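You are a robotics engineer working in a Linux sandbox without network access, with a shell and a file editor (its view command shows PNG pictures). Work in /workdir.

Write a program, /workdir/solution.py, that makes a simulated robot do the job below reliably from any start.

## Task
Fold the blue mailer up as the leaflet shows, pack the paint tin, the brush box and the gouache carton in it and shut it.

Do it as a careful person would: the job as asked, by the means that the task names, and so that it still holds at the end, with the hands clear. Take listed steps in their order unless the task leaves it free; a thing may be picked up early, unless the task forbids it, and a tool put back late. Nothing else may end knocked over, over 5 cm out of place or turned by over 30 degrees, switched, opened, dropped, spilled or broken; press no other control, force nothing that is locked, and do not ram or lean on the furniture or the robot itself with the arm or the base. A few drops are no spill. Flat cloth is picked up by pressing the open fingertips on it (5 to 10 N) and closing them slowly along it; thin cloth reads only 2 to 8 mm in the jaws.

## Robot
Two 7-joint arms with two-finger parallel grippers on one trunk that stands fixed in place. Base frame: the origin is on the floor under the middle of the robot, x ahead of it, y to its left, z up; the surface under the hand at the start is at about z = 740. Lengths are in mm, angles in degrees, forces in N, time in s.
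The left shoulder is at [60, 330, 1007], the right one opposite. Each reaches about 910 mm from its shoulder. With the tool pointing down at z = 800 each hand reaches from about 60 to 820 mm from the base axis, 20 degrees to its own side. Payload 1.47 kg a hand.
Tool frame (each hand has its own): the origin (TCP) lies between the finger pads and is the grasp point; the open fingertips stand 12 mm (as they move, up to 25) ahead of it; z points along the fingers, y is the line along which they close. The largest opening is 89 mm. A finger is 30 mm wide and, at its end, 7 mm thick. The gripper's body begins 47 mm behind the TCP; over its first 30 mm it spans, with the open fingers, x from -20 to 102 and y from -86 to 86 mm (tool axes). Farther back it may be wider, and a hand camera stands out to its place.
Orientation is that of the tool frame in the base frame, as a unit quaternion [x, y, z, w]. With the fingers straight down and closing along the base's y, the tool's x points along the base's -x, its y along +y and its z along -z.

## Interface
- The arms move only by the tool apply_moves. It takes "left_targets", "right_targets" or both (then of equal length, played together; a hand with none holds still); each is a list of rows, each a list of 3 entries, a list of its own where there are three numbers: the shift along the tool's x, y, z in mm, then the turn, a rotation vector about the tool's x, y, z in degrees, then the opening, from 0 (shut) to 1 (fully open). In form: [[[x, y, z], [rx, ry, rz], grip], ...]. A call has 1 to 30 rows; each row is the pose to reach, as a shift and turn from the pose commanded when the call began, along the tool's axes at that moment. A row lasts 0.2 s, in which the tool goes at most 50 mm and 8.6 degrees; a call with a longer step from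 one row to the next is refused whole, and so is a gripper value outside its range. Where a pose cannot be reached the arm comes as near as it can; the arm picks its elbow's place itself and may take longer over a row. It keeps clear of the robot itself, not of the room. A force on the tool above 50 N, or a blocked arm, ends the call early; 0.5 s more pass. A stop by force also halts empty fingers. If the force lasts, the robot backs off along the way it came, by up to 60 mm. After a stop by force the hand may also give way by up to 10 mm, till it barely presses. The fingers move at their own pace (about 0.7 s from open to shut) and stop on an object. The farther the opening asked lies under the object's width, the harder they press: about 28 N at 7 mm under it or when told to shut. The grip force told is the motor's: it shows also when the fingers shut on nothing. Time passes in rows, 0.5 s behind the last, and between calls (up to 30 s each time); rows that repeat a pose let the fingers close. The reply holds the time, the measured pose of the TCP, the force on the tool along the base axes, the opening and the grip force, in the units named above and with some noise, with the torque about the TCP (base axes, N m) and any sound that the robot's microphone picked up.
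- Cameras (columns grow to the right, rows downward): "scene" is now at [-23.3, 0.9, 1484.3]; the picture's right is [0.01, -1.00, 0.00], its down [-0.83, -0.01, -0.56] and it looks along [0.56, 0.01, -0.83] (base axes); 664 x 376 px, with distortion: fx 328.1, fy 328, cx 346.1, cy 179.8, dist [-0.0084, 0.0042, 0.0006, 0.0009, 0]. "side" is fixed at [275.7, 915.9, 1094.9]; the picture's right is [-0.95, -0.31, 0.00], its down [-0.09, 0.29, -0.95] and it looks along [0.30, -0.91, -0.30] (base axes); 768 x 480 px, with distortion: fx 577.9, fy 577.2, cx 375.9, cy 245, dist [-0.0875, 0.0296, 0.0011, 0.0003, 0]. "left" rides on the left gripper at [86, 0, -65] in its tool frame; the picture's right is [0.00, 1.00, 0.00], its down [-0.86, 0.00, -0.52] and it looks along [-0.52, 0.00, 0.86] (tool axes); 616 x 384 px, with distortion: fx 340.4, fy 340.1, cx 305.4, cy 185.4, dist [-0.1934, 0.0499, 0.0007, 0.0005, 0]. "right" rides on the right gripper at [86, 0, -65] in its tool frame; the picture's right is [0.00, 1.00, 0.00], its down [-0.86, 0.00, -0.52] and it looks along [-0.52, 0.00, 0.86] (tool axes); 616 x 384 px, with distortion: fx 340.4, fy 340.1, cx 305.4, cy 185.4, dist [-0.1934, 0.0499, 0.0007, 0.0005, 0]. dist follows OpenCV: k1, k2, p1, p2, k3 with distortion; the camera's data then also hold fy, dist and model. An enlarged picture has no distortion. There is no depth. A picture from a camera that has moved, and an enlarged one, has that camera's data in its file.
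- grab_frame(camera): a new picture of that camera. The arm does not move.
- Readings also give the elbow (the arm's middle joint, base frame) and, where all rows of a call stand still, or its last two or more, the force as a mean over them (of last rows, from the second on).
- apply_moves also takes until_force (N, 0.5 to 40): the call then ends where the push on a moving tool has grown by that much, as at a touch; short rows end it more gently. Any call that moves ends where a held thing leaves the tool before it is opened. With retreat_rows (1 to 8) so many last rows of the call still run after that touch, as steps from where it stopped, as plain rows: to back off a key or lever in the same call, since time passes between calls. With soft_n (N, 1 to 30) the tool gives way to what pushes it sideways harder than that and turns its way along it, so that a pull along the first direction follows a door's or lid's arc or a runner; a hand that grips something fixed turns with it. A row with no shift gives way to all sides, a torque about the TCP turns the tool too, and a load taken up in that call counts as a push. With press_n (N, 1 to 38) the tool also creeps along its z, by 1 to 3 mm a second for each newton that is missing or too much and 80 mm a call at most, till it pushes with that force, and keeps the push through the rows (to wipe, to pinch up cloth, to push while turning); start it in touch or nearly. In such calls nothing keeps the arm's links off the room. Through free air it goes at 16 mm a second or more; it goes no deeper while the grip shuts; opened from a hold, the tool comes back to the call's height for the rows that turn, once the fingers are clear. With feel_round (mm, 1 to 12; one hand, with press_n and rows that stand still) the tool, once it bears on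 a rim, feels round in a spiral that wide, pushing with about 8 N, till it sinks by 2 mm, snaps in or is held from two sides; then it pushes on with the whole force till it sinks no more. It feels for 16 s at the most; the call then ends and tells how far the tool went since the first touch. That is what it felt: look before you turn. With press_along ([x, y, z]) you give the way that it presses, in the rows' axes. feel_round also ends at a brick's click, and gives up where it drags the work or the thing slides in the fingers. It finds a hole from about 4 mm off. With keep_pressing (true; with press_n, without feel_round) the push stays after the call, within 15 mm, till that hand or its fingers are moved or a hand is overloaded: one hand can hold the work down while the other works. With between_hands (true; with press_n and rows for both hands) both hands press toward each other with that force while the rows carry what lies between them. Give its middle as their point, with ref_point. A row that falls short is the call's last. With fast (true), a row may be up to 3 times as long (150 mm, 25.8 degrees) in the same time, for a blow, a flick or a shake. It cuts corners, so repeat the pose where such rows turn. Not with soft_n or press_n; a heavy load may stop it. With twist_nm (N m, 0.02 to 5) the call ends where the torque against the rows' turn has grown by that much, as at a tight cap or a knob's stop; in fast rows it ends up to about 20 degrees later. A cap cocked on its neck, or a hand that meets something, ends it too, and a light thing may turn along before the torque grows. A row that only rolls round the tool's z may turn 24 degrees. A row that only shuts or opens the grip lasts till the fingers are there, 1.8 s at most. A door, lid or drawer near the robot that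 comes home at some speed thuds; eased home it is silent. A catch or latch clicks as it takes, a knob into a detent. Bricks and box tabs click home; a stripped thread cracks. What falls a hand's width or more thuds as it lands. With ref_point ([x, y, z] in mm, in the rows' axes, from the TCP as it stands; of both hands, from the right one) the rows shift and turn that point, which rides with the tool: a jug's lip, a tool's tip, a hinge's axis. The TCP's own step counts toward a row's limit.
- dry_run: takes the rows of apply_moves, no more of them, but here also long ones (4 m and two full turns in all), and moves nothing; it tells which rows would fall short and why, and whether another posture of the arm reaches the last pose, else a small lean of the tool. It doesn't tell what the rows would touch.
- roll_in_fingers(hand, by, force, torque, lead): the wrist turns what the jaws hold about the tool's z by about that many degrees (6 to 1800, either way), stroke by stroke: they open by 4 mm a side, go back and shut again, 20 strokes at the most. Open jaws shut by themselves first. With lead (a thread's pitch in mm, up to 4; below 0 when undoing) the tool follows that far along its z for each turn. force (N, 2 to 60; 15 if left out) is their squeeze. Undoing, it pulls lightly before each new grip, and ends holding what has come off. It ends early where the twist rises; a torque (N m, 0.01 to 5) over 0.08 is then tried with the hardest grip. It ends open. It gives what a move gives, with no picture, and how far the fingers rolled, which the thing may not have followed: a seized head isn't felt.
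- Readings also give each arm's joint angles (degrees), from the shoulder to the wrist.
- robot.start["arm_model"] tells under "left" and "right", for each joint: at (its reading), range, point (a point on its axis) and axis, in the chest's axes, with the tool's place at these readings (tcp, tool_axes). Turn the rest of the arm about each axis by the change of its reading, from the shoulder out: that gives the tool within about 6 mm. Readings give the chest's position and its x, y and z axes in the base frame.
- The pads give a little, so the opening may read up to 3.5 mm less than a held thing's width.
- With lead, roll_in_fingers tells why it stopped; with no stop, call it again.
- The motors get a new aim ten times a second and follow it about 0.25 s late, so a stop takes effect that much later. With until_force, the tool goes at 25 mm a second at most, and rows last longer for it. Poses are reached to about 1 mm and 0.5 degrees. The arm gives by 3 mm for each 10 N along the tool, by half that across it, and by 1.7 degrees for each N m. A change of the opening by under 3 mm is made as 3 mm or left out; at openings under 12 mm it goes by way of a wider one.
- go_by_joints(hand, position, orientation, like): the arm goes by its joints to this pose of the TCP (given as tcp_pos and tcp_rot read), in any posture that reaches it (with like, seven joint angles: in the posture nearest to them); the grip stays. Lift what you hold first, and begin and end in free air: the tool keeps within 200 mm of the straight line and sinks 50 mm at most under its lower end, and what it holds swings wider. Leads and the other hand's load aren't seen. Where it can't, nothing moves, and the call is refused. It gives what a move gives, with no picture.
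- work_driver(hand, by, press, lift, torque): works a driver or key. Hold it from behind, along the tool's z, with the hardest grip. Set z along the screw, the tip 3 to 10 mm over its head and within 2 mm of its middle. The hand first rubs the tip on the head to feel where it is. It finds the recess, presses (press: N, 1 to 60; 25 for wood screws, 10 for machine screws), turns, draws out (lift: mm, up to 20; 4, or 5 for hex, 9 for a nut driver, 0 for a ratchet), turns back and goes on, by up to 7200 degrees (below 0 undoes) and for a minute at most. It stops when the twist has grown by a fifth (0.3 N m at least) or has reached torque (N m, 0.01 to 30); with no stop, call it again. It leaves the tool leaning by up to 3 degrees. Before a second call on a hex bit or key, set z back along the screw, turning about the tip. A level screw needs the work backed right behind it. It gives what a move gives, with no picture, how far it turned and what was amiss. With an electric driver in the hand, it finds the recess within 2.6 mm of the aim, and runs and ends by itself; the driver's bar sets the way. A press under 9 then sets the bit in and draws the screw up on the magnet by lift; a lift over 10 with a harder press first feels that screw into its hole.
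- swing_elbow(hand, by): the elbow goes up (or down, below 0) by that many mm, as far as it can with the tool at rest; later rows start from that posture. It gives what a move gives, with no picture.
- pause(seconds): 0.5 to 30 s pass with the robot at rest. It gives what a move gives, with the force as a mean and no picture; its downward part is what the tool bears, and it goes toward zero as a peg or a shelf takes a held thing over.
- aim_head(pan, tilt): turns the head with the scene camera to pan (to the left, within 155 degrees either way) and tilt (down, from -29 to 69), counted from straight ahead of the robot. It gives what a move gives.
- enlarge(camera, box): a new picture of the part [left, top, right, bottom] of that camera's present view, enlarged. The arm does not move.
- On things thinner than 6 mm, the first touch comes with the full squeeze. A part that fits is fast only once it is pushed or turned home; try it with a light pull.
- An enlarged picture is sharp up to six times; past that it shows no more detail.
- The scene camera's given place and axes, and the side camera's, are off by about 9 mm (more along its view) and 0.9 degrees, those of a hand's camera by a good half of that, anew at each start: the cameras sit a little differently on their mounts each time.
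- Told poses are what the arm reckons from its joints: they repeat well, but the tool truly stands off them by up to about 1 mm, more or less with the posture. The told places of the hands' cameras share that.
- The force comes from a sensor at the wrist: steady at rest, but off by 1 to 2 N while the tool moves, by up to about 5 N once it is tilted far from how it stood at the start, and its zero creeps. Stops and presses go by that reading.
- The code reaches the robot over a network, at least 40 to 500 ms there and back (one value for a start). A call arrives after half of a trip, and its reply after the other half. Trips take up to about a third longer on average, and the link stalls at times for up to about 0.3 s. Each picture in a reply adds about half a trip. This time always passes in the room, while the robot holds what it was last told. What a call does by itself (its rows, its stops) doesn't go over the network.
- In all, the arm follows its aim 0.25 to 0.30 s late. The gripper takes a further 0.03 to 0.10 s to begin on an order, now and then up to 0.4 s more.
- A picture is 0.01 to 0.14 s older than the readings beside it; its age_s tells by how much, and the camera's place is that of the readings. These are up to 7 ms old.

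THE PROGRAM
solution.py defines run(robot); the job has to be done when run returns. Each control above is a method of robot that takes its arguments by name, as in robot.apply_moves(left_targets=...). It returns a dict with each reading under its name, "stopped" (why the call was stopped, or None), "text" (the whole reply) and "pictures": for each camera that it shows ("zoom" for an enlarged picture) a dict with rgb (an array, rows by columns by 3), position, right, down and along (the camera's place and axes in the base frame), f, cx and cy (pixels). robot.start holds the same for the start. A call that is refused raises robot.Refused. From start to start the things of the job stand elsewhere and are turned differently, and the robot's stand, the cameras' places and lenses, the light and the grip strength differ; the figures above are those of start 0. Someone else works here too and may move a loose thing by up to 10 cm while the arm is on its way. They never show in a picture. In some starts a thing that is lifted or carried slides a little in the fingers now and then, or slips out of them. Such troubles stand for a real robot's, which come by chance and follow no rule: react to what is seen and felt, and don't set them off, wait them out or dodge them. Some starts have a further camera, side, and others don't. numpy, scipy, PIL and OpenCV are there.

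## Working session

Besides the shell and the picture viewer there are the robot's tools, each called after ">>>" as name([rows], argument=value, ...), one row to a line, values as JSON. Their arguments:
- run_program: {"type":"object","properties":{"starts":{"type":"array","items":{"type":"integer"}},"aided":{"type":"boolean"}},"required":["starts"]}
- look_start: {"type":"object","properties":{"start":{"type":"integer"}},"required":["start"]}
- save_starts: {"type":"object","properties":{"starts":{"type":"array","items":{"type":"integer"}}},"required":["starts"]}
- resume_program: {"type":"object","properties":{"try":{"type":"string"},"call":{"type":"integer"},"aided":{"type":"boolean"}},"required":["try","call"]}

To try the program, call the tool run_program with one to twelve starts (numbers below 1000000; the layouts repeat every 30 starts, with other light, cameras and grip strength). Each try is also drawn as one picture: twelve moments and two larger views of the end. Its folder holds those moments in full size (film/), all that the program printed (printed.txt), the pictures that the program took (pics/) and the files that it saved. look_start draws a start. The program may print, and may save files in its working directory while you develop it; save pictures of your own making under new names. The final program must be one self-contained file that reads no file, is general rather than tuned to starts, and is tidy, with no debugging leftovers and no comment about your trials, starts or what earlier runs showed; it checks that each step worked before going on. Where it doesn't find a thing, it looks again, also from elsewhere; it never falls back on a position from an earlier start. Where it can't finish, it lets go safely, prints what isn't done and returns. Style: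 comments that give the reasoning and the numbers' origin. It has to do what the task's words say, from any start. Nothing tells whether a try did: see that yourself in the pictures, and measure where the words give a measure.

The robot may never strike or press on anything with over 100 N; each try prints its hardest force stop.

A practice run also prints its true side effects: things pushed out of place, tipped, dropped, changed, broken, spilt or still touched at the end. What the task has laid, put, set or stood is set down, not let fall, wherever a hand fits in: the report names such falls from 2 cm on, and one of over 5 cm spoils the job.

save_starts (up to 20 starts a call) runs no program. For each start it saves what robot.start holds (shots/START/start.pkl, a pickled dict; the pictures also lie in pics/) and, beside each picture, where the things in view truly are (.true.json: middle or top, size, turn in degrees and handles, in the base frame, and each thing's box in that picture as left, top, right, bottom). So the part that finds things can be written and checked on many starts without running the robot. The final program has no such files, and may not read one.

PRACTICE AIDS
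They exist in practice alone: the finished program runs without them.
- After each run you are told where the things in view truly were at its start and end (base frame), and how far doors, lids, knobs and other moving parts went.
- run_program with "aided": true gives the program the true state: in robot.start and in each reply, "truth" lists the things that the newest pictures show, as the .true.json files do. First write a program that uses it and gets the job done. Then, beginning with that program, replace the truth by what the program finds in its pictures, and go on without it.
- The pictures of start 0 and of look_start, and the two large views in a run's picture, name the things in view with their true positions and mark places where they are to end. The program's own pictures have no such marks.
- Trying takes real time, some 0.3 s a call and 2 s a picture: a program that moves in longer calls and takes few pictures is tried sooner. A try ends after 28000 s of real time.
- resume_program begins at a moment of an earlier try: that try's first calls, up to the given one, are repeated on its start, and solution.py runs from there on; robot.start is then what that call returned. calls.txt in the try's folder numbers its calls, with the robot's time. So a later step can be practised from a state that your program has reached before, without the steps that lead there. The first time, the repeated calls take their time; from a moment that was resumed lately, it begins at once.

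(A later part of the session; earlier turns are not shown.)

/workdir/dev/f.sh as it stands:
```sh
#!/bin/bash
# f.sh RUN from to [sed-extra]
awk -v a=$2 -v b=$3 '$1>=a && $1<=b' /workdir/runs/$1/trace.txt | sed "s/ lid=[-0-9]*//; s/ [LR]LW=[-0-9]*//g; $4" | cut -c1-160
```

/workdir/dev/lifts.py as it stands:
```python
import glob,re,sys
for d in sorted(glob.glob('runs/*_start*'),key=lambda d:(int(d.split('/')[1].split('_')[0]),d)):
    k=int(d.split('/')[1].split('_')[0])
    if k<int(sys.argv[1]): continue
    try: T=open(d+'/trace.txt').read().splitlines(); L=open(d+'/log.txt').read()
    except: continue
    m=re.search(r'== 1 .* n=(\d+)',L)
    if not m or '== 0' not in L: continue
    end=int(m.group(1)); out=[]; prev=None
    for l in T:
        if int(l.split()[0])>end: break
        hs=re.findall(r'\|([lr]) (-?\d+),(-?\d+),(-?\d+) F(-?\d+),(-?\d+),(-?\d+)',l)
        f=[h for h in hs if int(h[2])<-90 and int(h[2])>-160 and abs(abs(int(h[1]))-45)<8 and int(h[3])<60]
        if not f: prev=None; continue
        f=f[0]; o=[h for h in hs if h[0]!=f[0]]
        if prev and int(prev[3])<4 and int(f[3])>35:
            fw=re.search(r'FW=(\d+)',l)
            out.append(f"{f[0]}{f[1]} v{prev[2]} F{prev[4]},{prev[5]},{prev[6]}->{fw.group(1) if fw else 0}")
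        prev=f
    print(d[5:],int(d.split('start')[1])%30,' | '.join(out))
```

>>> run_program(starts=[101,60,61,76,91,96,50,104], aided=true)

```text
start 101: the program ran to its end; ended at 122 s after 61 calls; force stops 0; side effects: none; picture: runs/107_start101/film.png
truly, at the start (base frame, mm): blue mailer middle [474.0, 235.0, 741.0], turned -126.0 degrees; paint tin middle [574.0, -245.0, 757.0], turned -123.0 degrees; blue mailer inside top [477.0, 232.0, 743.0], turned -126.0 degrees; brush box middle [509.0, -203.0, 757.0], turned -123.0 degrees; gouache carton middle [453.0, -166.0, 757.0], turned -123.0 degrees; blue mailer left back ear middle [625.0, 283.0, 741.0], turned to 0.0 degrees (shut 90.0, open 0.0); blue mailer back wall middle [552.0, 179.0, 741.0], turned to -0.0 degrees (shut 90.0, open 0.0); blue mailer left lid wing middle [698.0, 219.0, 741.0], turned to 0.0 degrees (shut 90.0, open 0.0); blue mailer lid middle [629.0, 124.0, 741.0], turned to 0.0 degrees (shut 90.0, open 0.0); blue mailer left outer wall middle [554.0, 347.0, 741.0], turned to 0.0 degrees (shut 90.0, open 0.0); blue mailer left wall top middle [577.0, 378.0, 741.0], turned to 0.0 degrees (shut 90.0, open 0.0); blue mailer left inner wall middle [598.0, 408.0, 741.0], turned to 0.0 degrees (shut 90.0, open 0.0); goods board middle [516.0, -207.0, 744.0], turned -123.0 degrees; blue mailer tuck flap middle [703.0, 71.0, 741.0], turned to -0.0 degrees (shut 90.0, open 0.0); blue mailer right back ear middle [477.0, 76.0, 741.0], turned to 0.0 degrees (shut 90.0, open 0.0); blue mailer left front ear middle [471.0, 393.0, 741.0], turned to -0.0 degrees (shut 90.0, open 0.0)
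truly, at the end (base frame, mm): blue mailer middle [472.0, 234.0, 741.0], turned -125.0 degrees; paint tin middle [574.0, -245.0, 757.0], turned -123.0 degrees; blue mailer inside top [475.0, 232.0, 743.0], turned -125.0 degrees; brush box middle [509.0, -203.0, 757.0], turned -123.0 degrees; gouache carton middle [453.0, -166.0, 757.0], turned -123.0 degrees; blue mailer left front ear middle [481.0, 384.0, 770.0], turned to 0.0 degrees (shut 90.0, open 0.0); blue mailer front wall middle [407.0, 280.0, 771.0], turned to 58.2 degrees (shut 90.0, open 0.0); goods board middle [516.0, -207.0, 744.0], turned -123.0 degrees; blue mailer left wall top middle [574.0, 378.0, 742.0], turned to -0.0 degrees (shut 90.0, open 0.0); blue mailer left outer wall middle [552.0, 347.0, 742.0], turned to 0.0 degrees (shut 90.0, open 0.0); blue mailer left inner wall middle [595.0, 408.0, 742.0], turned to -0.0 degrees (shut 90.0, open 0.0); blue mailer right front ear middle [334.0, 176.0, 770.0], turned to -0.0 degrees (shut 90.0, open 0.0); blue mailer left back ear middle [623.0, 284.0, 742.0], turned to 0.0 degrees (shut 90.0, open 0.0)
truly, parts that move: blue mailer left back ear turns from 90 (shut) to 0 (open) degrees: 0 at the start, 0 to 0 on the way, 0 at the end; blue mailer back wall turns from 90 (shut) to 0 (open) degrees: -0 at the start, -0 to -0 on the way, 0 at the end; blue mailer left lid wing turns from 90 (shut) to 0 (open) degrees: 0 at the start, 0 to 0 on the way, 0 at the end; blue mailer lid turns from 90 (shut) to 0 (open) degrees: 0 at the start, 0 to 0 on the way, 0 at the end; blue mailer left outer wall turns from 90 (shut) to 0 (open) degrees: 0 at the start, 0 to 0 on the way, 0 at the end; blue mailer left wall top turns from 90 (shut) to 0 (open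) degrees: 0 at the start, 0 to 0 on the way, -0 at the end; blue mailer left inner wall turns from 90 (shut) to 0 (open) degrees: 0 at the start, 0 to 0 on the way, -0 at the end; blue mailer tuck flap turns from 90 (shut) to 0 (open) degrees: -0 at the start, -0 to -0 on the way, -0 at the end
   WALL 2 -16
The mailer is folded, packed and shut.
FW=58

start 60: the program ran to its end; ended at 782 s after 392 calls; force stops 0; side effects: none; picture: runs/107_start60/film.png
truly, at the start (base frame, mm): blue mailer middle [510.0, 226.0, 741.0], turned -120.0 degrees; paint tin middle [546.0, -226.0, 757.0], turned -57.0 degrees; blue mailer inside top [514.0, 224.0, 743.0], turned -120.0 degrees; brush box middle [480.0, -268.0, 757.0], turned -57.0 degrees; gouache carton middle [424.0, -304.0, 757.0], turned -57.0 degrees; blue mailer right outer wall middle [441.0, 107.0, 741.0], turned to 0.0 degrees (shut 90.0, open 0.0); blue mailer right wall top middle [422.0, 74.0, 741.0], turned to 0.0 degrees (shut 90.0, open 0.0); blue mailer right inner wall middle [404.0, 42.0, 741.0], turned to 0.0 degrees (shut 90.0, open 0.0); blue mailer right front ear middle [365.0, 163.0, 741.0], turned to -0.0 degrees (shut 90.0, open 0.0); blue mailer right back ear middle [529.0, 69.0, 741.0], turned to 0.0 degrees (shut 90.0, open 0.0); goods board middle [487.0, -264.0, 744.0], turned -57.0 degrees; blue mailer front wall middle [427.0, 274.0, 741.0], turned to 0.0 degrees (shut 90.0, open 0.0); blue mailer back wall middle [594.0, 178.0, 741.0], turned to -0.0 degrees (shut 90.0, open 0.0); blue mailer right lid wing middle [617.0, 29.0, 741.0], turned to 0.0 degrees (shut 90.0, open 0.0); blue mailer lid middle [675.0, 131.0, 741.0], turned to -0.0 degrees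 (shut 90.0, open 0.0); blue mailer left outer wall middle [579.0, 346.0, 741.0], turned to 0.0 degrees (shut 90.0, open 0.0)
truly, at the end (base frame, mm): blue mailer middle [476.0, 221.0, 742.0], turned -119.0 degrees; paint tin middle [546.0, -226.0, 757.0], turned -57.0 degrees; blue mailer inside top [480.0, 219.0, 743.0], turned -119.0 degrees; brush box middle [480.0, -268.0, 757.0], turned -57.0 degrees; gouache carton middle [424.0, -304.0, 757.0], turned -57.0 degrees; blue mailer left front ear middle [454.0, 378.0, 742.0], turned to 0.1 degrees (shut 90.0, open 0.0); goods board middle [487.0, -264.0, 744.0], turned -57.0 degrees; blue mailer left inner wall middle [578.0, 408.0, 742.0], turned to -0.0 degrees (shut 90.0, open 0.0); blue mailer left wall top middle [560.0, 375.0, 742.0], turned to -0.1 degrees (shut 90.0, open 0.0); blue mailer left outer wall middle [542.0, 342.0, 742.0], turned to 0.1 degrees (shut 90.0, open 0.0); blue mailer front wall middle [392.0, 267.0, 742.0], turned to 0.1 degrees (shut 90.0, open 0.0); blue mailer left back ear middle [620.0, 287.0, 742.0], turned to 0.0 degrees (shut 90.0, open 0.0)
truly, parts that move: blue mailer right outer wall turns from 90 (shut) to 0 (open) degrees: 0 at the start, 0 to 0.1 on the way, 0.1 at the end; blue mailer right wall top turns from 90 (shut) to 0 (open) degrees: 0 at the start, -0.1 to 0 on the way, -0.1 at the end; blue mailer right inner wall turns from 90 (shut) to 0 (open) degrees: 0 at the start, 0 to 0 on the way, -0 at the end; blue mailer right front ear turns from 90 (shut) to 0 (open) degrees: -0 at the start, -0 to -0 on the way, 0 at the end; blue mailer right back ear turns from 90 (shut) to 0 (open) degrees: 0 at the start, 0 to 0 on the way, 0 at the end; blue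 mailer front wall turns from 90 (shut) to 0 (open) degrees: 0 at the start, 0 to 0.1 on the way, 0.1 at the end; blue mailer back wall turns from 90 (shut) to 0 (open) degrees: -0 at the start, -0 to -0 on the way, -0 at the end; blue mailer right lid wing turns from 90 (shut) to 0 (open) degrees: 0 at the start, 0 to 0 on the way, 0 at the end
   WALL 2 -67
   at call 71 
Trouble in folding up the front wall: the front wall's edge does not come up.
   at call 134 
Trouble in folding up the front wall: the front wall's edge does not come up.
   at call 195 
Trouble in folding up the front wall: the front wall's edge does not come up.
   at call 260 
Trouble in folding up the front wall: the front wall's edge does not come up.
   at call 321 
Trouble in folding up the front wall: the front wall's edge does not come up.
   at call 384 
Trouble in folding up the front wall: the front wall's edge does not come up.
Not done: folding up the front wall.

start 61: the program ran to its end; ended at 840 s after 410 calls; force stops 0; side effects: none; picture: runs/107_start61/film.png
truly, at the start (base frame, mm): blue mailer middle [410.0, 220.0, 741.0], turned -149.0 degrees; paint tin middle [503.0, -342.0, 757.0], turned -174.0 degrees; blue mailer inside top [412.0, 217.0, 743.0], turned -149.0 degrees; brush box middle [495.0, -264.0, 757.0], turned -174.0 degrees; gouache carton middle [489.0, -198.0, 757.0], turned -174.0 degrees; blue mailer back wall middle [460.0, 138.0, 741.0], turned to -0.0 degrees (shut 90.0, open 0.0); blue mailer front wall middle [361.0, 302.0, 741.0], turned to 0.0 degrees (shut 90.0, open 0.0); blue mailer right outer wall middle [292.0, 149.0, 741.0], turned to -0.0 degrees (shut 90.0, open 0.0); blue mailer right back ear middle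 [350.0, 73.0, 741.0], turned to 0.0 degrees (shut 90.0, open 0.0); blue mailer left outer wall middle [529.0, 291.0, 741.0], turned to 0.0 degrees (shut 90.0, open 0.0); blue mailer left back ear middle [568.0, 205.0, 741.0], turned to 0.0 degrees (shut 90.0, open 0.0); blue mailer lid middle [508.0, 57.0, 741.0], turned to 0.0 degrees (shut 90.0, open 0.0); blue mailer right wall top middle [260.0, 130.0, 741.0], turned to 0.0 degrees (shut 90.0, open 0.0); blue mailer right front ear middle [252.0, 236.0, 741.0], turned to -0.0 degrees (shut 90.0, open 0.0); blue mailer left front ear middle [471.0, 367.0, 741.0], turned to -0.0 degrees (shut 90.0, open 0.0); blue mailer left wall top middle [561.0, 311.0, 741.0], turned to 0.0 degrees (shut 90.0, open 0.0)
truly, at the end (base frame, mm): blue mailer middle [409.0, 173.0, 741.0], turned -153.0 degrees; paint tin middle [503.0, -342.0, 757.0], turned -174.0 degrees; blue mailer inside top [410.0, 169.0, 743.0], turned -153.0 degrees; brush box middle [495.0, -264.0, 757.0], turned -174.0 degrees; gouache carton middle [489.0, -198.0, 757.0], turned -174.0 degrees; goods board middle [496.0, -272.0, 744.0], turned -174.0 degrees; blue mailer left front ear middle [479.0, 315.0, 742.0], turned to 0.0 degrees (shut 90.0, open 0.0); blue mailer front wall middle [365.0, 258.0, 742.0], turned to 0.1 degrees (shut 90.0, open 0.0); blue mailer right lid wing middle [391.0, -51.0, 742.0], turned to 0.0 degrees (shut 90.0, open 0.0); blue mailer tuck flap middle [537.0, -78.0, 742.0], turned to 0.0 degrees (shut 90.0, open 0.0); blue mailer left outer wall middle [531.0, 236.0, 742.0], turned to 0.1 degrees (shut 90.0, open 0.0); blue mailer left wall top middle [565.0, 253.0, 742.0], turned to -0.2 degrees (shut 90.0, open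 0.0); blue mailer left inner wall middle [598.0, 270.0, 742.0], turned to 0.1 degrees (shut 90.0, open 0.0); blue mailer right front ear middle [252.0, 199.0, 742.0], turned to 0.1 degrees (shut 90.0, open 0.0)
truly, parts that move: blue mailer back wall turns from 90 (shut) to 0 (open) degrees: -0 at the start, -0 to -0 on the way, -0 at the end; blue mailer front wall turns from 90 (shut) to 0 (open) degrees: 0 at the start, 0 to 0.1 on the way, 0.1 at the end; blue mailer right outer wall turns from 90 (shut) to 0 (open) degrees: -0 at the start, -0 to 0.1 on the way, 0 at the end; blue mailer right back ear turns from 90 (shut) to 0 (open) degrees: 0 at the start, 0 to 0 on the way, 0 at the end; blue mailer left outer wall turns from 90 (shut) to 0 (open) degrees: 0 at the start, 0 to 0.1 on the way, 0.1 at the end; blue mailer left back ear turns from 90 (shut) to 0 (open) degrees: 0 at the start, 0 to 0.1 on the way, 0.1 at the end; blue mailer lid turns from 90 (shut) to 0 (open) degrees: 0 at the start, 0 to 0 on the way, 0 at the end; blue mailer right wall top turns from 90 (shut) to 0 (open) degrees: 0 at the start, -0.1 to 0 on the way, -0.1 at the end
   WALL 2 -57
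   at call 72 
Trouble in folding up the front wall: the front wall's edge does not come up.
   at call 145 
Trouble in folding up the front wall: the front wall's edge does not come up.
   at call 215 
Trouble in folding up the front wall: the front wall's edge does not come up.
   at call 277 
Trouble in folding up the front wall: the front wall's edge does not come up.
   at call 340 
Trouble in folding up the front wall: the front wall's edge does not come up.
   at call 402 
Trouble in folding up the front wall: the front wall's edge does not come up.
Not done: folding up the front wall.

start 76: the program ran to its end; ended at 912 s after 406 calls; force stops 0; side effects: none; picture: runs/107_start76/film.png
truly, at the start (base frame, mm): blue mailer middle [452.0, 117.0, 741.0], turned -150.0 degrees; paint tin middle [398.0, -225.0, 757.0], turned 7.0 degrees; blue mailer inside top [454.0, 113.0, 743.0], turned -150.0 degrees; brush box middle [407.0, -302.0, 757.0], turned 7.0 degrees; gouache carton middle [415.0, -369.0, 757.0], turned 7.0 degrees; goods board middle [406.0, -294.0, 744.0], turned 7.0 degrees; blue mailer right outer wall middle [332.0, 48.0, 741.0], turned to 0.0 degrees (shut 90.0, open 0.0); blue mailer right back ear middle [388.0, -29.0, 741.0], turned to 0.0 degrees (shut 90.0, open 0.0); blue mailer right wall top middle [299.0, 30.0, 741.0], turned to 0.0 degrees (shut 90.0, open 0.0); blue mailer back wall middle [500.0, 33.0, 741.0], turned to -0.0 degrees (shut 90.0, open 0.0); blue mailer right inner wall middle [267.0, 11.0, 741.0], turned to 0.0 degrees (shut 90.0, open 0.0); blue mailer right front ear middle [295.0, 136.0, 741.0], turned to -0.0 degrees (shut 90.0, open 0.0); blue mailer front wall middle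 [405.0, 200.0, 741.0], turned to 0.0 degrees (shut 90.0, open 0.0); blue mailer right lid wing middle [444.0, -108.0, 741.0], turned to 0.0 degrees (shut 90.0, open 0.0); blue mailer lid middle [546.0, -49.0, 741.0], turned to 0.0 degrees (shut 90.0, open 0.0); blue mailer left back ear middle [610.0, 97.0, 741.0], turned to 0.0 degrees (shut 90.0, open 0.0)
truly, at the end (base frame, mm): blue mailer middle [428.0, 104.0, 741.0], turned -151.0 degrees; paint tin middle [398.0, -225.0, 757.0], turned 7.0 degrees; blue mailer inside top [430.0, 100.0, 743.0], turned -151.0 degrees; brush box middle [407.0, -302.0, 757.0], turned 7.0 degrees; gouache carton middle [415.0, -369.0, 757.0], turned 7.0 degrees; goods board middle [406.0, -294.0, 744.0], turned 7.0 degrees; blue mailer right lid wing middle [418.0, -120.0, 742.0], turned to 0.1 degrees (shut 90.0, open 0.0); blue mailer tuck flap middle [565.0, -142.0, 741.0], turned to 0.0 degrees (shut 90.0, open 0.0); blue mailer left front ear middle [494.0, 248.0, 742.0], turned to 0.0 degrees (shut 90.0, open 0.0); blue mailer right back ear middle [363.0, -41.0, 742.0], turned to 0.0 degrees (shut 90.0, open 0.0); blue mailer lid middle [521.0, -63.0, 742.0], turned to -0.0 degrees (shut 90.0, open 0.0); blue mailer front wall middle [382.0, 187.0, 742.0], turned to 0.1 degrees (shut 90.0, open 0.0)
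truly, parts that move: blue mailer right outer wall turns from 90 (shut) to 0 (open) degrees: 0 at the start, 0 to 0.1 on the way, 0 at the end; blue mailer right back ear turns from 90 (shut) to 0 (open) degrees: 0 at the start, 0 to 0 on the way, 0 at the end; blue mailer right wall top turns from 90 (shut) to 0 (open) degrees: 0 at the start, -0.1 to 0 on the way, -0.1 at the end; blue mailer back wall turns from 90 (shut) to 0 (open) degrees: -0 at the start, -0 to -0 on the way, 0 at the end; blue mailer right inner wall turns from 90 (shut) to 0 (open) degrees: 0 at the start, 0 to 0.1 on the way, 0.1 at the end; blue mailer right front ear turns from 90 (shut) to 0 (open) degrees: -0 at the start, -0 to 0.3 on the way, 0.2 at the end; blue mailer front wall turns from 90 (shut) to 0 (open) degrees: 0 at the start, 0 to 0.1 on the way, 0.1 at the end; blue mailer right lid wing turns from 90 (shut) to 0 (open) degrees: 0 at the start, 0 to 0.1 on the way, 0.1 at the end
   WALL 2 -18
   at call 71 
Trouble in folding up the front wall: the front wall's edge does not come up.
   at call 134 
Trouble in folding up the front wall: the front wall's edge does not come up.
   at call 204 
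Trouble in folding up the front wall: the front wall's edge does not come up.
   at call 266 
Trouble in folding up the front wall: the front wall's edge does not come up.
   at call 336 
Trouble in folding up the front wall: the front wall's edge does not come up.
   at call 398 
Trouble in folding up the front wall: the front wall's edge does not come up.
Not done: folding up the front wall.

start 91: the program ran to its end; ended at 1027 s after 419 calls; force stops 0; side effects: none; picture: runs/107_start91/film.png
truly, at the start (base frame, mm): blue mailer middle [410.0, 220.0, 741.0], turned -149.0 degrees; paint tin middle [503.0, -342.0, 757.0], turned -174.0 degrees; blue mailer inside top [412.0, 217.0, 743.0], turned -149.0 degrees; brush box middle [495.0, -264.0, 757.0], turned -174.0 degrees; gouache carton middle [489.0, -198.0, 757.0], turned -174.0 degrees; blue mailer left back ear middle [568.0, 205.0, 741.0], turned to 0.0 degrees (shut 90.0, open 0.0); blue mailer left outer wall middle [529.0, 291.0, 741.0], turned to 0.0 degrees (shut 90.0, open 0.0); blue mailer left wall top middle [561.0, 311.0, 741.0], turned to 0.0 degrees (shut 90.0, open 0.0); blue mailer left lid wing middle [610.0, 117.0, 741.0], turned to 0.0 degrees (shut 90.0, open 0.0); blue mailer left inner wall middle [593.0, 330.0, 741.0], turned to 0.0 degrees (shut 90.0, open 0.0); blue mailer back wall middle [460.0, 138.0, 741.0], turned to -0.0 degrees (shut 90.0, open 0.0); blue mailer lid middle [508.0, 57.0, 741.0], turned to 0.0 degrees (shut 90.0, open 0.0); blue mailer left front ear middle [471.0, 367.0, 741.0], turned to -0.0 degrees (shut 90.0, open 0.0); goods board middle [496.0, -272.0, 744.0], turned -174.0 degrees; mailer folding leaflet middle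 [855.0, 106.0, 873.0], turned -83.0 degrees; blue mailer front wall middle [361.0, 302.0, 741.0], turned to 0.0 degrees (shut 90.0, open 0.0)
truly, at the end (base frame, mm): blue mailer middle [408.0, 168.0, 742.0], turned -154.0 degrees; paint tin middle [503.0, -342.0, 757.0], turned -174.0 degrees; blue mailer inside top [410.0, 164.0, 743.0], turned -154.0 degrees; brush box middle [495.0, -264.0, 757.0], turned -174.0 degrees; gouache carton middle [489.0, -198.0, 757.0], turned -174.0 degrees; goods board middle [496.0, -272.0, 744.0], turned -174.0 degrees; blue mailer left front ear middle [480.0, 310.0, 742.0], turned to 0.0 degrees (shut 90.0, open 0.0); blue mailer front wall middle [366.0, 254.0, 742.0], turned to 0.1 degrees (shut 90.0, open 0.0); blue mailer right lid wing middle [388.0, -55.0, 742.0], turned to 0.0 degrees (shut 90.0, open 0.0); blue mailer tuck flap middle [533.0, -84.0, 741.0], turned to 0.0 degrees (shut 90.0, open 0.0); blue mailer left outer wall middle [532.0, 230.0, 742.0], turned to 0.1 degrees (shut 90.0, open 0.0); blue mailer left wall top middle [566.0, 246.0, 742.0], turned to -0.1 degrees (shut 90.0, open 0.0); blue mailer left inner wall middle [599.0, 263.0, 742.0], turned to -0.0 degrees (shut 90.0, open 0.0); blue mailer right front ear middle [252.0, 196.0, 742.0], turned to 0.0 degrees (shut 90.0, open 0.0); blue mailer lid middle [493.0, -2.0, 742.0], turned to -0.0 degrees (shut 90.0, open 0.0)
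truly, parts that move: blue mailer left back ear turns from 90 (shut) to 0 (open) degrees: 0 at the start, 0 to 0.1 on the way, 0.1 at the end; blue mailer left outer wall turns from 90 (shut) to 0 (open) degrees: 0 at the start, 0 to 0.2 on the way, 0.1 at the end; blue mailer left wall top turns from 90 (shut) to 0 (open) degrees: 0 at the start, -0.1 to 0 on the way, -0.1 at the end; blue mailer left lid wing turns from 90 (shut) to 0 (open) degrees: 0 at the start, 0 to 0 on the way, 0 at the end; blue mailer left inner wall turns from 90 (shut) to 0 (open) degrees: 0 at the start, 0 to 0.1 on the way, -0 at the end; blue mailer back wall turns from 90 (shut) to 0 (open) degrees: -0 at the start, -0.1 to -0 on the way, 0 at the end; blue mailer lid turns from 90 (shut) to 0 (open) degrees: 0 at the start, 0 to 0 on the way, -0 at the end; blue mailer left front ear turns from 90 (shut) to 0 (open) degrees: -0 at the start, -0 to -0 on the way, 0 at the end
   WALL 2 -60
   at call 71 
Trouble in folding up the front wall: the front wall's edge does not come up.
   at call 147 
Trouble in folding up the front wall: the front wall's edge does not come up.
   at call 217 
Trouble in folding up the front wall: the front wall's edge does not come up.
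   at call 287 
Trouble in folding up the front wall: the front wall's edge does not come up.
   at call 349 
Trouble in folding up the front wall: the front wall's edge does not come up.
   at call 411 
Trouble in folding up the front wall: the front wall's edge does not come up.
Not done: folding up the front wall.

start 96: the program ran to its end; ended at 154 s after 75 calls; force stops 0; side effects: none; picture: runs/107_start96/film.png
truly, at the start (base frame, mm): blue mailer middle [481.0, 225.0, 741.0], turned -81.0 degrees; paint tin middle [537.0, -127.0, 757.0], turned -58.0 degrees; blue mailer inside top [485.0, 226.0, 743.0], turned -81.0 degrees; brush box middle [471.0, -168.0, 757.0], turned -58.0 degrees; gouache carton middle [414.0, -204.0, 757.0], turned -58.0 degrees; goods board middle [477.0, -164.0, 744.0], turned -58.0 degrees; blue mailer front wall middle [386.0, 210.0, 741.0], turned to 0.0 degrees (shut 90.0, open 0.0); blue mailer right inner wall middle [513.0, 14.0, 741.0], turned to 0.0 degrees (shut 90.0, open 0.0); blue mailer right front ear middle [407.0, 85.0, 741.0], turned to -0.0 degrees (shut 90.0, open 0.0); blue mailer right outer wall middle [502.0, 89.0, 741.0], turned to 0.0 degrees (shut 90.0, open 0.0); blue mailer right wall top middle [508.0, 51.0, 741.0], turned to 0.0 degrees (shut 90.0, open 0.0); blue mailer back wall middle [576.0, 240.0, 741.0], turned to -0.0 degrees (shut 90.0, open 0.0); blue mailer left front ear middle [368.0, 337.0, 741.0], turned to -0.0 degrees (shut 90.0, open 0.0); blue mailer right back ear middle [594.0, 113.0, 741.0], turned to 0.0 degrees (shut 90.0, open 0.0); blue mailer left outer wall middle [460.0, 361.0, 741.0], turned to 0.0 degrees (shut 90.0, open 0.0);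 blue mailer left wall top middle [454.0, 399.0, 741.0], turned to 0.0 degrees (shut 90.0, open 0.0)
truly, at the end (base frame, mm): blue mailer middle [479.0, 225.0, 742.0], turned -81.0 degrees; paint tin middle [537.0, -127.0, 757.0], turned -58.0 degrees; blue mailer inside top [483.0, 225.0, 743.0], turned -81.0 degrees; brush box middle [471.0, -168.0, 757.0], turned -58.0 degrees; gouache carton middle [414.0, -204.0, 757.0], turned -58.0 degrees; blue mailer left inner wall middle [446.0, 435.0, 742.0], turned to -0.0 degrees (shut 90.0, open 0.0); blue mailer left front ear middle [382.0, 338.0, 770.0], turned to 0.0 degrees (shut 90.0, open 0.0); blue mailer left wall top middle [452.0, 398.0, 742.0], turned to -0.0 degrees (shut 90.0, open 0.0); blue mailer left outer wall middle [458.0, 361.0, 742.0], turned to 0.0 degrees (shut 90.0, open 0.0); goods board middle [477.0, -164.0, 744.0], turned -58.0 degrees; blue mailer left back ear middle [553.0, 365.0, 742.0], turned to 0.0 degrees (shut 90.0, open 0.0); blue mailer front wall middle [401.0, 212.0, 771.0], turned to 58.9 degrees (shut 90.0, open 0.0); blue mailer left lid wing middle [650.0, 371.0, 742.0], turned to 0.0 degrees (shut 90.0, open 0.0); blue mailer back wall middle [574.0, 240.0, 742.0], turned to 0.0 degrees (shut 90.0, open 0.0)
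truly, parts that move: blue mailer front wall turns from 90 (shut) to 0 (open) degrees: 0 at the start, 0 to 106 on the way, 58.9 at the end; blue mailer right inner wall turns from 90 (shut) to 0 (open) degrees: 0 at the start, 0 to 0 on the way, 0 at the end; blue mailer right front ear turns from 90 (shut) to 0 (open) degrees: -0 at the start, -0 to -0 on the way, -0 at the end; blue mailer right outer wall turns from 90 (shut) to 0 (open) degrees: 0 at the start, 0 to 0 on the way, 0 at the end; blue mailer right wall top turns from 90 (shut) to 0 (open) degrees: 0 at the start, 0 to 0 on the way, -0 at the end; blue mailer back wall turns from 90 (shut) to 0 (open) degrees: -0 at the start, -0 to -0 on the way, 0 at the end; blue mailer left front ear turns from 90 (shut) to 0 (open) degrees: -0 at the start, -0 to -0 on the way, 0 at the end; blue mailer right back ear turns from 90 (shut) to 0 (open) degrees: 0 at the start, 0 to 0 on the way, 0 at the end
   WALL 2 -16
The mailer is folded, packed and shut.
FW=59

start 50: the program ran to its end; ended at 89 s after 50 calls; force stops 0; side effects: none; picture: runs/107_start50/film.png
truly, at the start (base frame, mm): blue mailer middle [346.0, 109.0, 741.0], turned -120.0 degrees; paint tin middle [319.0, -327.0, 757.0], turned 87.0 degrees; blue mailer inside top [349.0, 107.0, 743.0], turned -120.0 degrees; brush box middle [397.0, -330.0, 757.0], turned 87.0 degrees; gouache carton middle [463.0, -333.0, 757.0], turned 87.0 degrees; blue mailer back wall middle [429.0, 61.0, 741.0], turned to -0.0 degrees (shut 90.0, open 0.0); blue mailer lid middle [511.0, 13.0, 741.0], turned to -0.0 degrees (shut 90.0, open 0.0); blue mailer left lid wing middle [570.0, 115.0, 741.0], turned to 0.0 degrees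 (shut 90.0, open 0.0); blue mailer right lid wing middle [452.0, -89.0, 741.0], turned to 0.0 degrees (shut 90.0, open 0.0); blue mailer left back ear middle [492.0, 172.0, 741.0], turned to 0.0 degrees (shut 90.0, open 0.0); blue mailer right back ear middle [364.0, -49.0, 741.0], turned to 0.0 degrees (shut 90.0, open 0.0); blue mailer tuck flap middle [589.0, -32.0, 741.0], turned to -0.0 degrees (shut 90.0, open 0.0); blue mailer left outer wall middle [415.0, 228.0, 741.0], turned to 0.0 degrees (shut 90.0, open 0.0); blue mailer right outer wall middle [277.0, -10.0, 741.0], turned to 0.0 degrees (shut 90.0, open 0.0); blue mailer left wall top middle [434.0, 261.0, 741.0], turned to 0.0 degrees (shut 90.0, open 0.0); blue mailer right wall top middle [258.0, -43.0, 741.0], turned to 0.0 degrees (shut 90.0, open 0.0)
truly, at the end (base frame, mm): blue mailer middle [344.0, 110.0, 742.0], turned -120.0 degrees; paint tin middle [319.0, -327.0, 757.0], turned 87.0 degrees; blue mailer inside top [348.0, 108.0, 743.0], turned -120.0 degrees; brush box middle [397.0, -330.0, 757.0], turned 87.0 degrees; gouache carton middle [463.0, -333.0, 757.0], turned 87.0 degrees; goods board middle [389.0, -330.0, 744.0], turned 87.0 degrees; blue mailer left front ear middle [340.0, 260.0, 770.0], turned to 0.0 degrees (shut 90.0, open 0.0); blue mailer left inner wall middle [451.0, 295.0, 742.0], turned to -0.0 degrees (shut 90.0, open 0.0); blue mailer left wall top middle [432.0, 262.0, 742.0], turned to -0.0 degrees (shut 90.0, open 0.0); blue mailer right lid wing middle [451.0, -88.0, 742.0], turned to 0.0 degrees (shut 90.0, open 0.0); blue mailer left outer wall middle [413.0, 229.0, 742.0], turned to 0.0 degrees (shut 90.0, open 0.0); blue mailer right back ear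 middle [363.0, -48.0, 742.0], turned to 0.0 degrees (shut 90.0, open 0.0); blue mailer right inner wall middle [238.0, -75.0, 742.0], turned to -0.0 degrees (shut 90.0, open 0.0); yellow painting smock middle [689.0, 682.0, 772.0], its own corners (two of the hem, then the upper outer ends) [[684.0, 761.0, 741.0], [693.0, 689.0, 741.0], [591.0, 633.0, 741.0], [766.0, 737.0, 741.0]], the middle of its top edge [667.0, 599.0, 745.0], 20% lying open; blue mailer right wall top middle [256.0, -43.0, 742.0], turned to -0.0 degrees (shut 90.0, open 0.0); blue mailer left back ear middle [490.0, 173.0, 742.0], turned to 0.0 degrees (shut 90.0, open 0.0)
truly, parts that move: blue mailer back wall turns from 90 (shut) to 0 (open) degrees: -0 at the start, -0 to -0 on the way, 0 at the end; blue mailer lid turns from 90 (shut) to 0 (open) degrees: -0 at the start, -0 to -0 on the way, -0 at the end; blue mailer left lid wing turns from 90 (shut) to 0 (open) degrees: 0 at the start, 0 to 0 on the way, 0 at the end; blue mailer right lid wing turns from 90 (shut) to 0 (open) degrees: 0 at the start, 0 to 0 on the way, 0 at the end; blue mailer left back ear turns from 90 (shut) to 0 (open) degrees: 0 at the start, 0 to 0 on the way, 0 at the end; blue mailer right back ear turns from 90 (shut) to 0 (open) degrees: 0 at the start, 0 to 0 on the way, 0 at the end; blue mailer tuck flap turns from 90 (shut) to 0 (open) degrees: -0 at the start, -0 to -0 on the way, -0 at the end; blue mailer left outer wall turns from 90 (shut) to 0 (open) degrees: 0 at the start, 0 to 0 on the way, 0 at the end
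The mailer is folded, packed and shut.
FW=59

start 104: the program ran to its end; ended at 166 s after 74 calls; force stops 0; side effects: none; picture: runs/107_start104/film.png
truly, at the start (base frame, mm): blue mailer middle [429.0, 302.0, 741.0], turned -121.0 degrees; paint tin middle [449.0, -116.0, 757.0], turned -79.0 degrees; blue mailer inside top [433.0, 300.0, 743.0], turned -121.0 degrees; brush box middle [373.0, -131.0, 757.0], turned -79.0 degrees; gouache carton middle [307.0, -144.0, 757.0], turned -79.0 degrees; blue mailer back wall middle [512.0, 252.0, 741.0], turned to -0.0 degrees (shut 90.0, open 0.0); blue mailer front wall middle [347.0, 352.0, 741.0], turned to 0.0 degrees (shut 90.0, open 0.0); blue mailer left outer wall middle [501.0, 420.0, 741.0], turned to 0.0 degrees (shut 90.0, open 0.0); blue mailer left back ear middle [576.0, 362.0, 741.0], turned to 0.0 degrees (shut 90.0, open 0.0); blue mailer right outer wall middle [358.0, 184.0, 741.0], turned to 0.0 degrees (shut 90.0, open 0.0); blue mailer right back ear middle [444.0, 144.0, 741.0], turned to 0.0 degrees (shut 90.0, open 0.0); blue mailer lid middle [592.0, 203.0, 741.0], turned to 0.0 degrees (shut 90.0, open 0.0); blue mailer left wall top middle [520.0, 452.0, 741.0], turned to 0.0 degrees (shut 90.0, open 0.0); blue mailer left front ear middle [414.0, 460.0, 741.0], turned to -0.0 degrees (shut 90.0, open 0.0); blue mailer right front ear middle [282.0, 242.0, 741.0], turned to -0.0 degrees (shut 90.0, open 0.0); blue mailer right wall top middle [338.0, 151.0, 741.0], turned to 0.0 degrees (shut 90.0, open 0.0)
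truly, at the end (base frame, mm): blue mailer middle [443.0, 292.0, 742.0], turned -123.0 degrees; paint tin middle [449.0, -116.0, 757.0], turned -79.0 degrees; blue mailer inside top [446.0, 290.0, 743.0], turned -123.0 degrees; brush box middle [373.0, -131.0, 757.0], turned -79.0 degrees; gouache carton middle [307.0, -144.0, 757.0], turned -79.0 degrees; blue mailer left front ear middle [447.0, 442.0, 770.0], turned to 0.0 degrees (shut 90.0, open 0.0); blue mailer front wall middle [377.0, 336.0, 771.0], turned to 58.4 degrees (shut 90.0, open 0.0); blue mailer left outer wall middle [519.0, 408.0, 742.0], turned to 0.3 degrees (shut 90.0, open 0.0); blue mailer left wall top middle [540.0, 439.0, 742.0], turned to -0.1 degrees (shut 90.0, open 0.0); blue mailer left inner wall middle [560.0, 470.0, 742.0], turned to 0.0 degrees (shut 90.0, open 0.0); goods board middle [381.0, -130.0, 744.0], turned -79.0 degrees; blue mailer left back ear middle [592.0, 347.0, 742.0], turned to 0.0 degrees (shut 90.0, open 0.0); blue mailer right front ear middle [307.0, 229.0, 770.0], turned to 0.0 degrees (shut 90.0, open 0.0); blue mailer back wall middle [523.0, 239.0, 742.0], turned to 0.0 degrees (shut 90.0, open 0.0); blue mailer right outer wall middle [367.0, 177.0, 742.0], turned to 0.0 degrees (shut 90.0, open 0.0)
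truly, parts that move: blue mailer back wall turns from 90 (shut) to 0 (open) degrees: -0 at the start, -0 to -0 on the way, 0 at the end; blue mailer front wall turns from 90 (shut) to 0 (open) degrees: 0 at the start, 0 to 105 on the way, 58.4 at the end; blue mailer left outer wall turns from 90 (shut) to 0 (open) degrees: 0 at the start, 0 to 0.6 on the way, 0.3 at the end; blue mailer left back ear turns from 90 (shut) to 0 (open) degrees: 0 at the start, 0 to 0 on the way, 0 at the end; blue mailer right outer wall turns from 90 (shut) to 0 (open) degrees: 0 at the start, 0 to 0.1 on the way, 0 at the end; blue mailer right back ear turns from 90 (shut) to 0 (open) degrees: 0 at the start, 0 to 0 on the way, 0 at the end; blue mailer lid turns from 90 (shut) to 0 (open) degrees: 0 at the start, 0 to 0 on the way, -0 at the end; blue mailer left wall top turns from 90 (shut) to 0 (open) degrees: 0 at the start, -0.1 to 0 on the way, -0.1 at the end
The mailer is folded, packed and shut.
FW=58
```

```bash
cd /workdir; dev/f.sh 107_start60 24 62; python3 dev/lifts.py 107
```

```text
24 apply 34s |l 49,31,27 F-0,-0,0 g0 |r 45,-148,25 F-0,0,0 g0 |  @-1,0,1 -0
26 apply 35s |l 49,31,13 F-0,-0,-0 g0 |r 45,-144,7 F0,0,0 g0 |  @-1,-0,1 0
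27 apply 37s |l 49,31,5 F0,-0,1 g0 |r 45,-145,7 F-0,0,0 g0 |  @-1,-0,1 0
28 apply 39s |l 49,31,5 F-0,-0,1 g0 |r 45,-145,1 F0,0,1 g0 |  @-1,-0,1 0
29 apply 41s |l 49,31,4 F0,-5,11 g0 |r 45,-145,1 F0,0,0 g0 |  @-1,-0,1 0
30 apply 42s |l 49,31,4 F-0,-5,21 g0 |r 45,-145,1 F0,0,0 g0 |  @-1,-0,1 0
31 apply 43s |l 49,31,4 F-0,1,22 g0 |r 45,-145,1 F0,0,0 g0 |  @-1,-0,1 0
32 apply 45s |l 49,31,4 F1,-3,27 g0 |r 45,-145,1 F0,0,0 g0 |  @-1,-0,1 0
33 apply 46s |l 49,31,4 F0,10,22 g0 |r 45,-145,1 F-0,0,0 g0 |  @-1,-0,1 0
34 apply 47s |l 49,31,4 F0,9,26 g0 |r 45,-145,1 F0,0,0 g0 |  @-1,-0,1 0
35 apply 48s |l 49,31,4 F0,7,28 g0 |r 45,-145,1 F0,0,0 g0 |  @-1,-1,1 0
36 apply 51s |l 49,31,4 F0,7,28 g0 |r 45,-135,3 F1,-1,3 g0 |  @-1,-1,1 0
37 apply 52s |l 49,31,4 F0,7,28 g0 |r 46,-127,4 F-0,-1,3 g0 |  @-1,-1,1 0
38 apply 54s |l 49,31,4 F0,7,28 g0 |r 47,-120,4 F-1,-2,4 g0 |  @-1,-1,1 0
39 apply 55s |l 49,31,4 F0,7,28 g0 |r 48,-112,4 F-0,-2,3 g0 |  @-1,-1,1 0
40 apply 57s |l 49,31,4 F0,7,28 g0 |r 49,-104,4 F-0,-2,3 g0 |  @-1,-1,1 0
41 apply 59s |l 49,31,4 F-0,7,28 g0 |r 50,-97,4 F1,-2,4 g0 |  @-1,-1,1 0
42 apply 60s |l 49,31,4 F0,7,28 g0 |r 52,-89,4 F-0,-2,3 g0 |  @-1,-1,1 0
43 apply 67s |l 49,30,4 F0,7,28 g0 |r 52,-73,46 F0,0,0 g0 |  @-1,-1,1 0
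44 apply 70s |l 49,30,4 F0,7,29 g0 |r 46,-148,6 F0,0,0 g0 |  @-1,-1,1 0
45 apply 72s |l 49,30,4 F0,7,28 g0 |r 45,-135,3 F0,-1,3 g0 |  @-1,-1,1 0
46 apply 74s |l 49,30,4 F0,7,28 g0 |r 46,-128,4 F0,-2,4 g0 |  @-1,-1,1 0
47 apply 76s |l 49,30,4 F0,7,28 g0 |r 48,-118,4 F-0,-2,3 g0 |  @-1,-1,1 0
48 apply 77s |l 49,30,4 F0,7,28 g0 |r 50,-112,4 F-1,-1,3 g0 |  @-1,-1,1 0
49 apply 79s |l 49,30,4 F0,7,28 g0 |r 51,-103,4 F-0,-1,3 g0 |  @-1,-1,1 0
50 apply 80s |l 49,30,4 F0,7,29 g0 |r 53,-95,4 F-0,-1,3 g0 |  @-1,-1,1 0
51 apply 82s |l 49,30,4 F0,7,29 g0 |r 54,-88,4 F-0,-1,3 g0 |  @-1,-1,1 0
52 apply 88s |l 49,30,4 F0,6,29 g0 |r 54,-72,46 F0,0,0 g0 |  @-1,-1,1 0
53 apply 91s |l 49,30,4 F0,6,29 g0 |r 46,-149,6 F0,0,0 g0 |  @-1,-1,1 0
54 apply 94s |l 49,30,4 F0,6,29 g0 |r 45,-135,3 F-0,-1,3 g0 |  @-1,-1,1 0
55 apply 96s |l 49,30,4 F0,6,29 g0 |r 45,-128,4 F-0,-2,3 g0 |  @-1,-1,1 0
56 apply 97s |l 49,30,4 F0,6,29 g0 |r 46,-122,4 F0,-2,5 g0 |  @-1,-1,1 0
57 apply 99s |l 49,30,4 F0,6,29 g0 |r 47,-113,4 F0,-1,3 g0 |  @-1,-1,1 0
58 apply 100s |l 49,30,4 F0,6,29 g0 |r 48,-106,4 F0,-2,3 g0 |  @-1,-1,1 0
59 apply 102s |l 49,30,4 F0,6,29 g0 |r 49,-98,4 F-0,-2,3 g0 |  @-1,-1,1 0
60 apply 104s |l 49,30,4 F0,6,29 g0 |r 49,-90,4 F-1,-1,3 g0 |  @-1,-1,1 0
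61 apply 110s |l 49,30,4 F0,6,29 g0 |r 50,-75,46 F0,0,0 g0 |  @-1,-1,1 0
62 apply 113s |l 49,30,4 F0,5,29 g0 |r 45,-148,6 F-0,0,0 g0 |  @-1,-2,1 0
107_start101 11 l-44 v-136 F-1,-15,2->43
107_start104 14 l-46 v-136 F0,-17,5->0 | l-44 v-136 F-0,-15,6->42
107_start50 20 r-44 v-137 F1,-16,1->47
107_start96 6 r-42 v-137 F2,-14,4->3 | r-45 v-139 F1,-19,4->49
```

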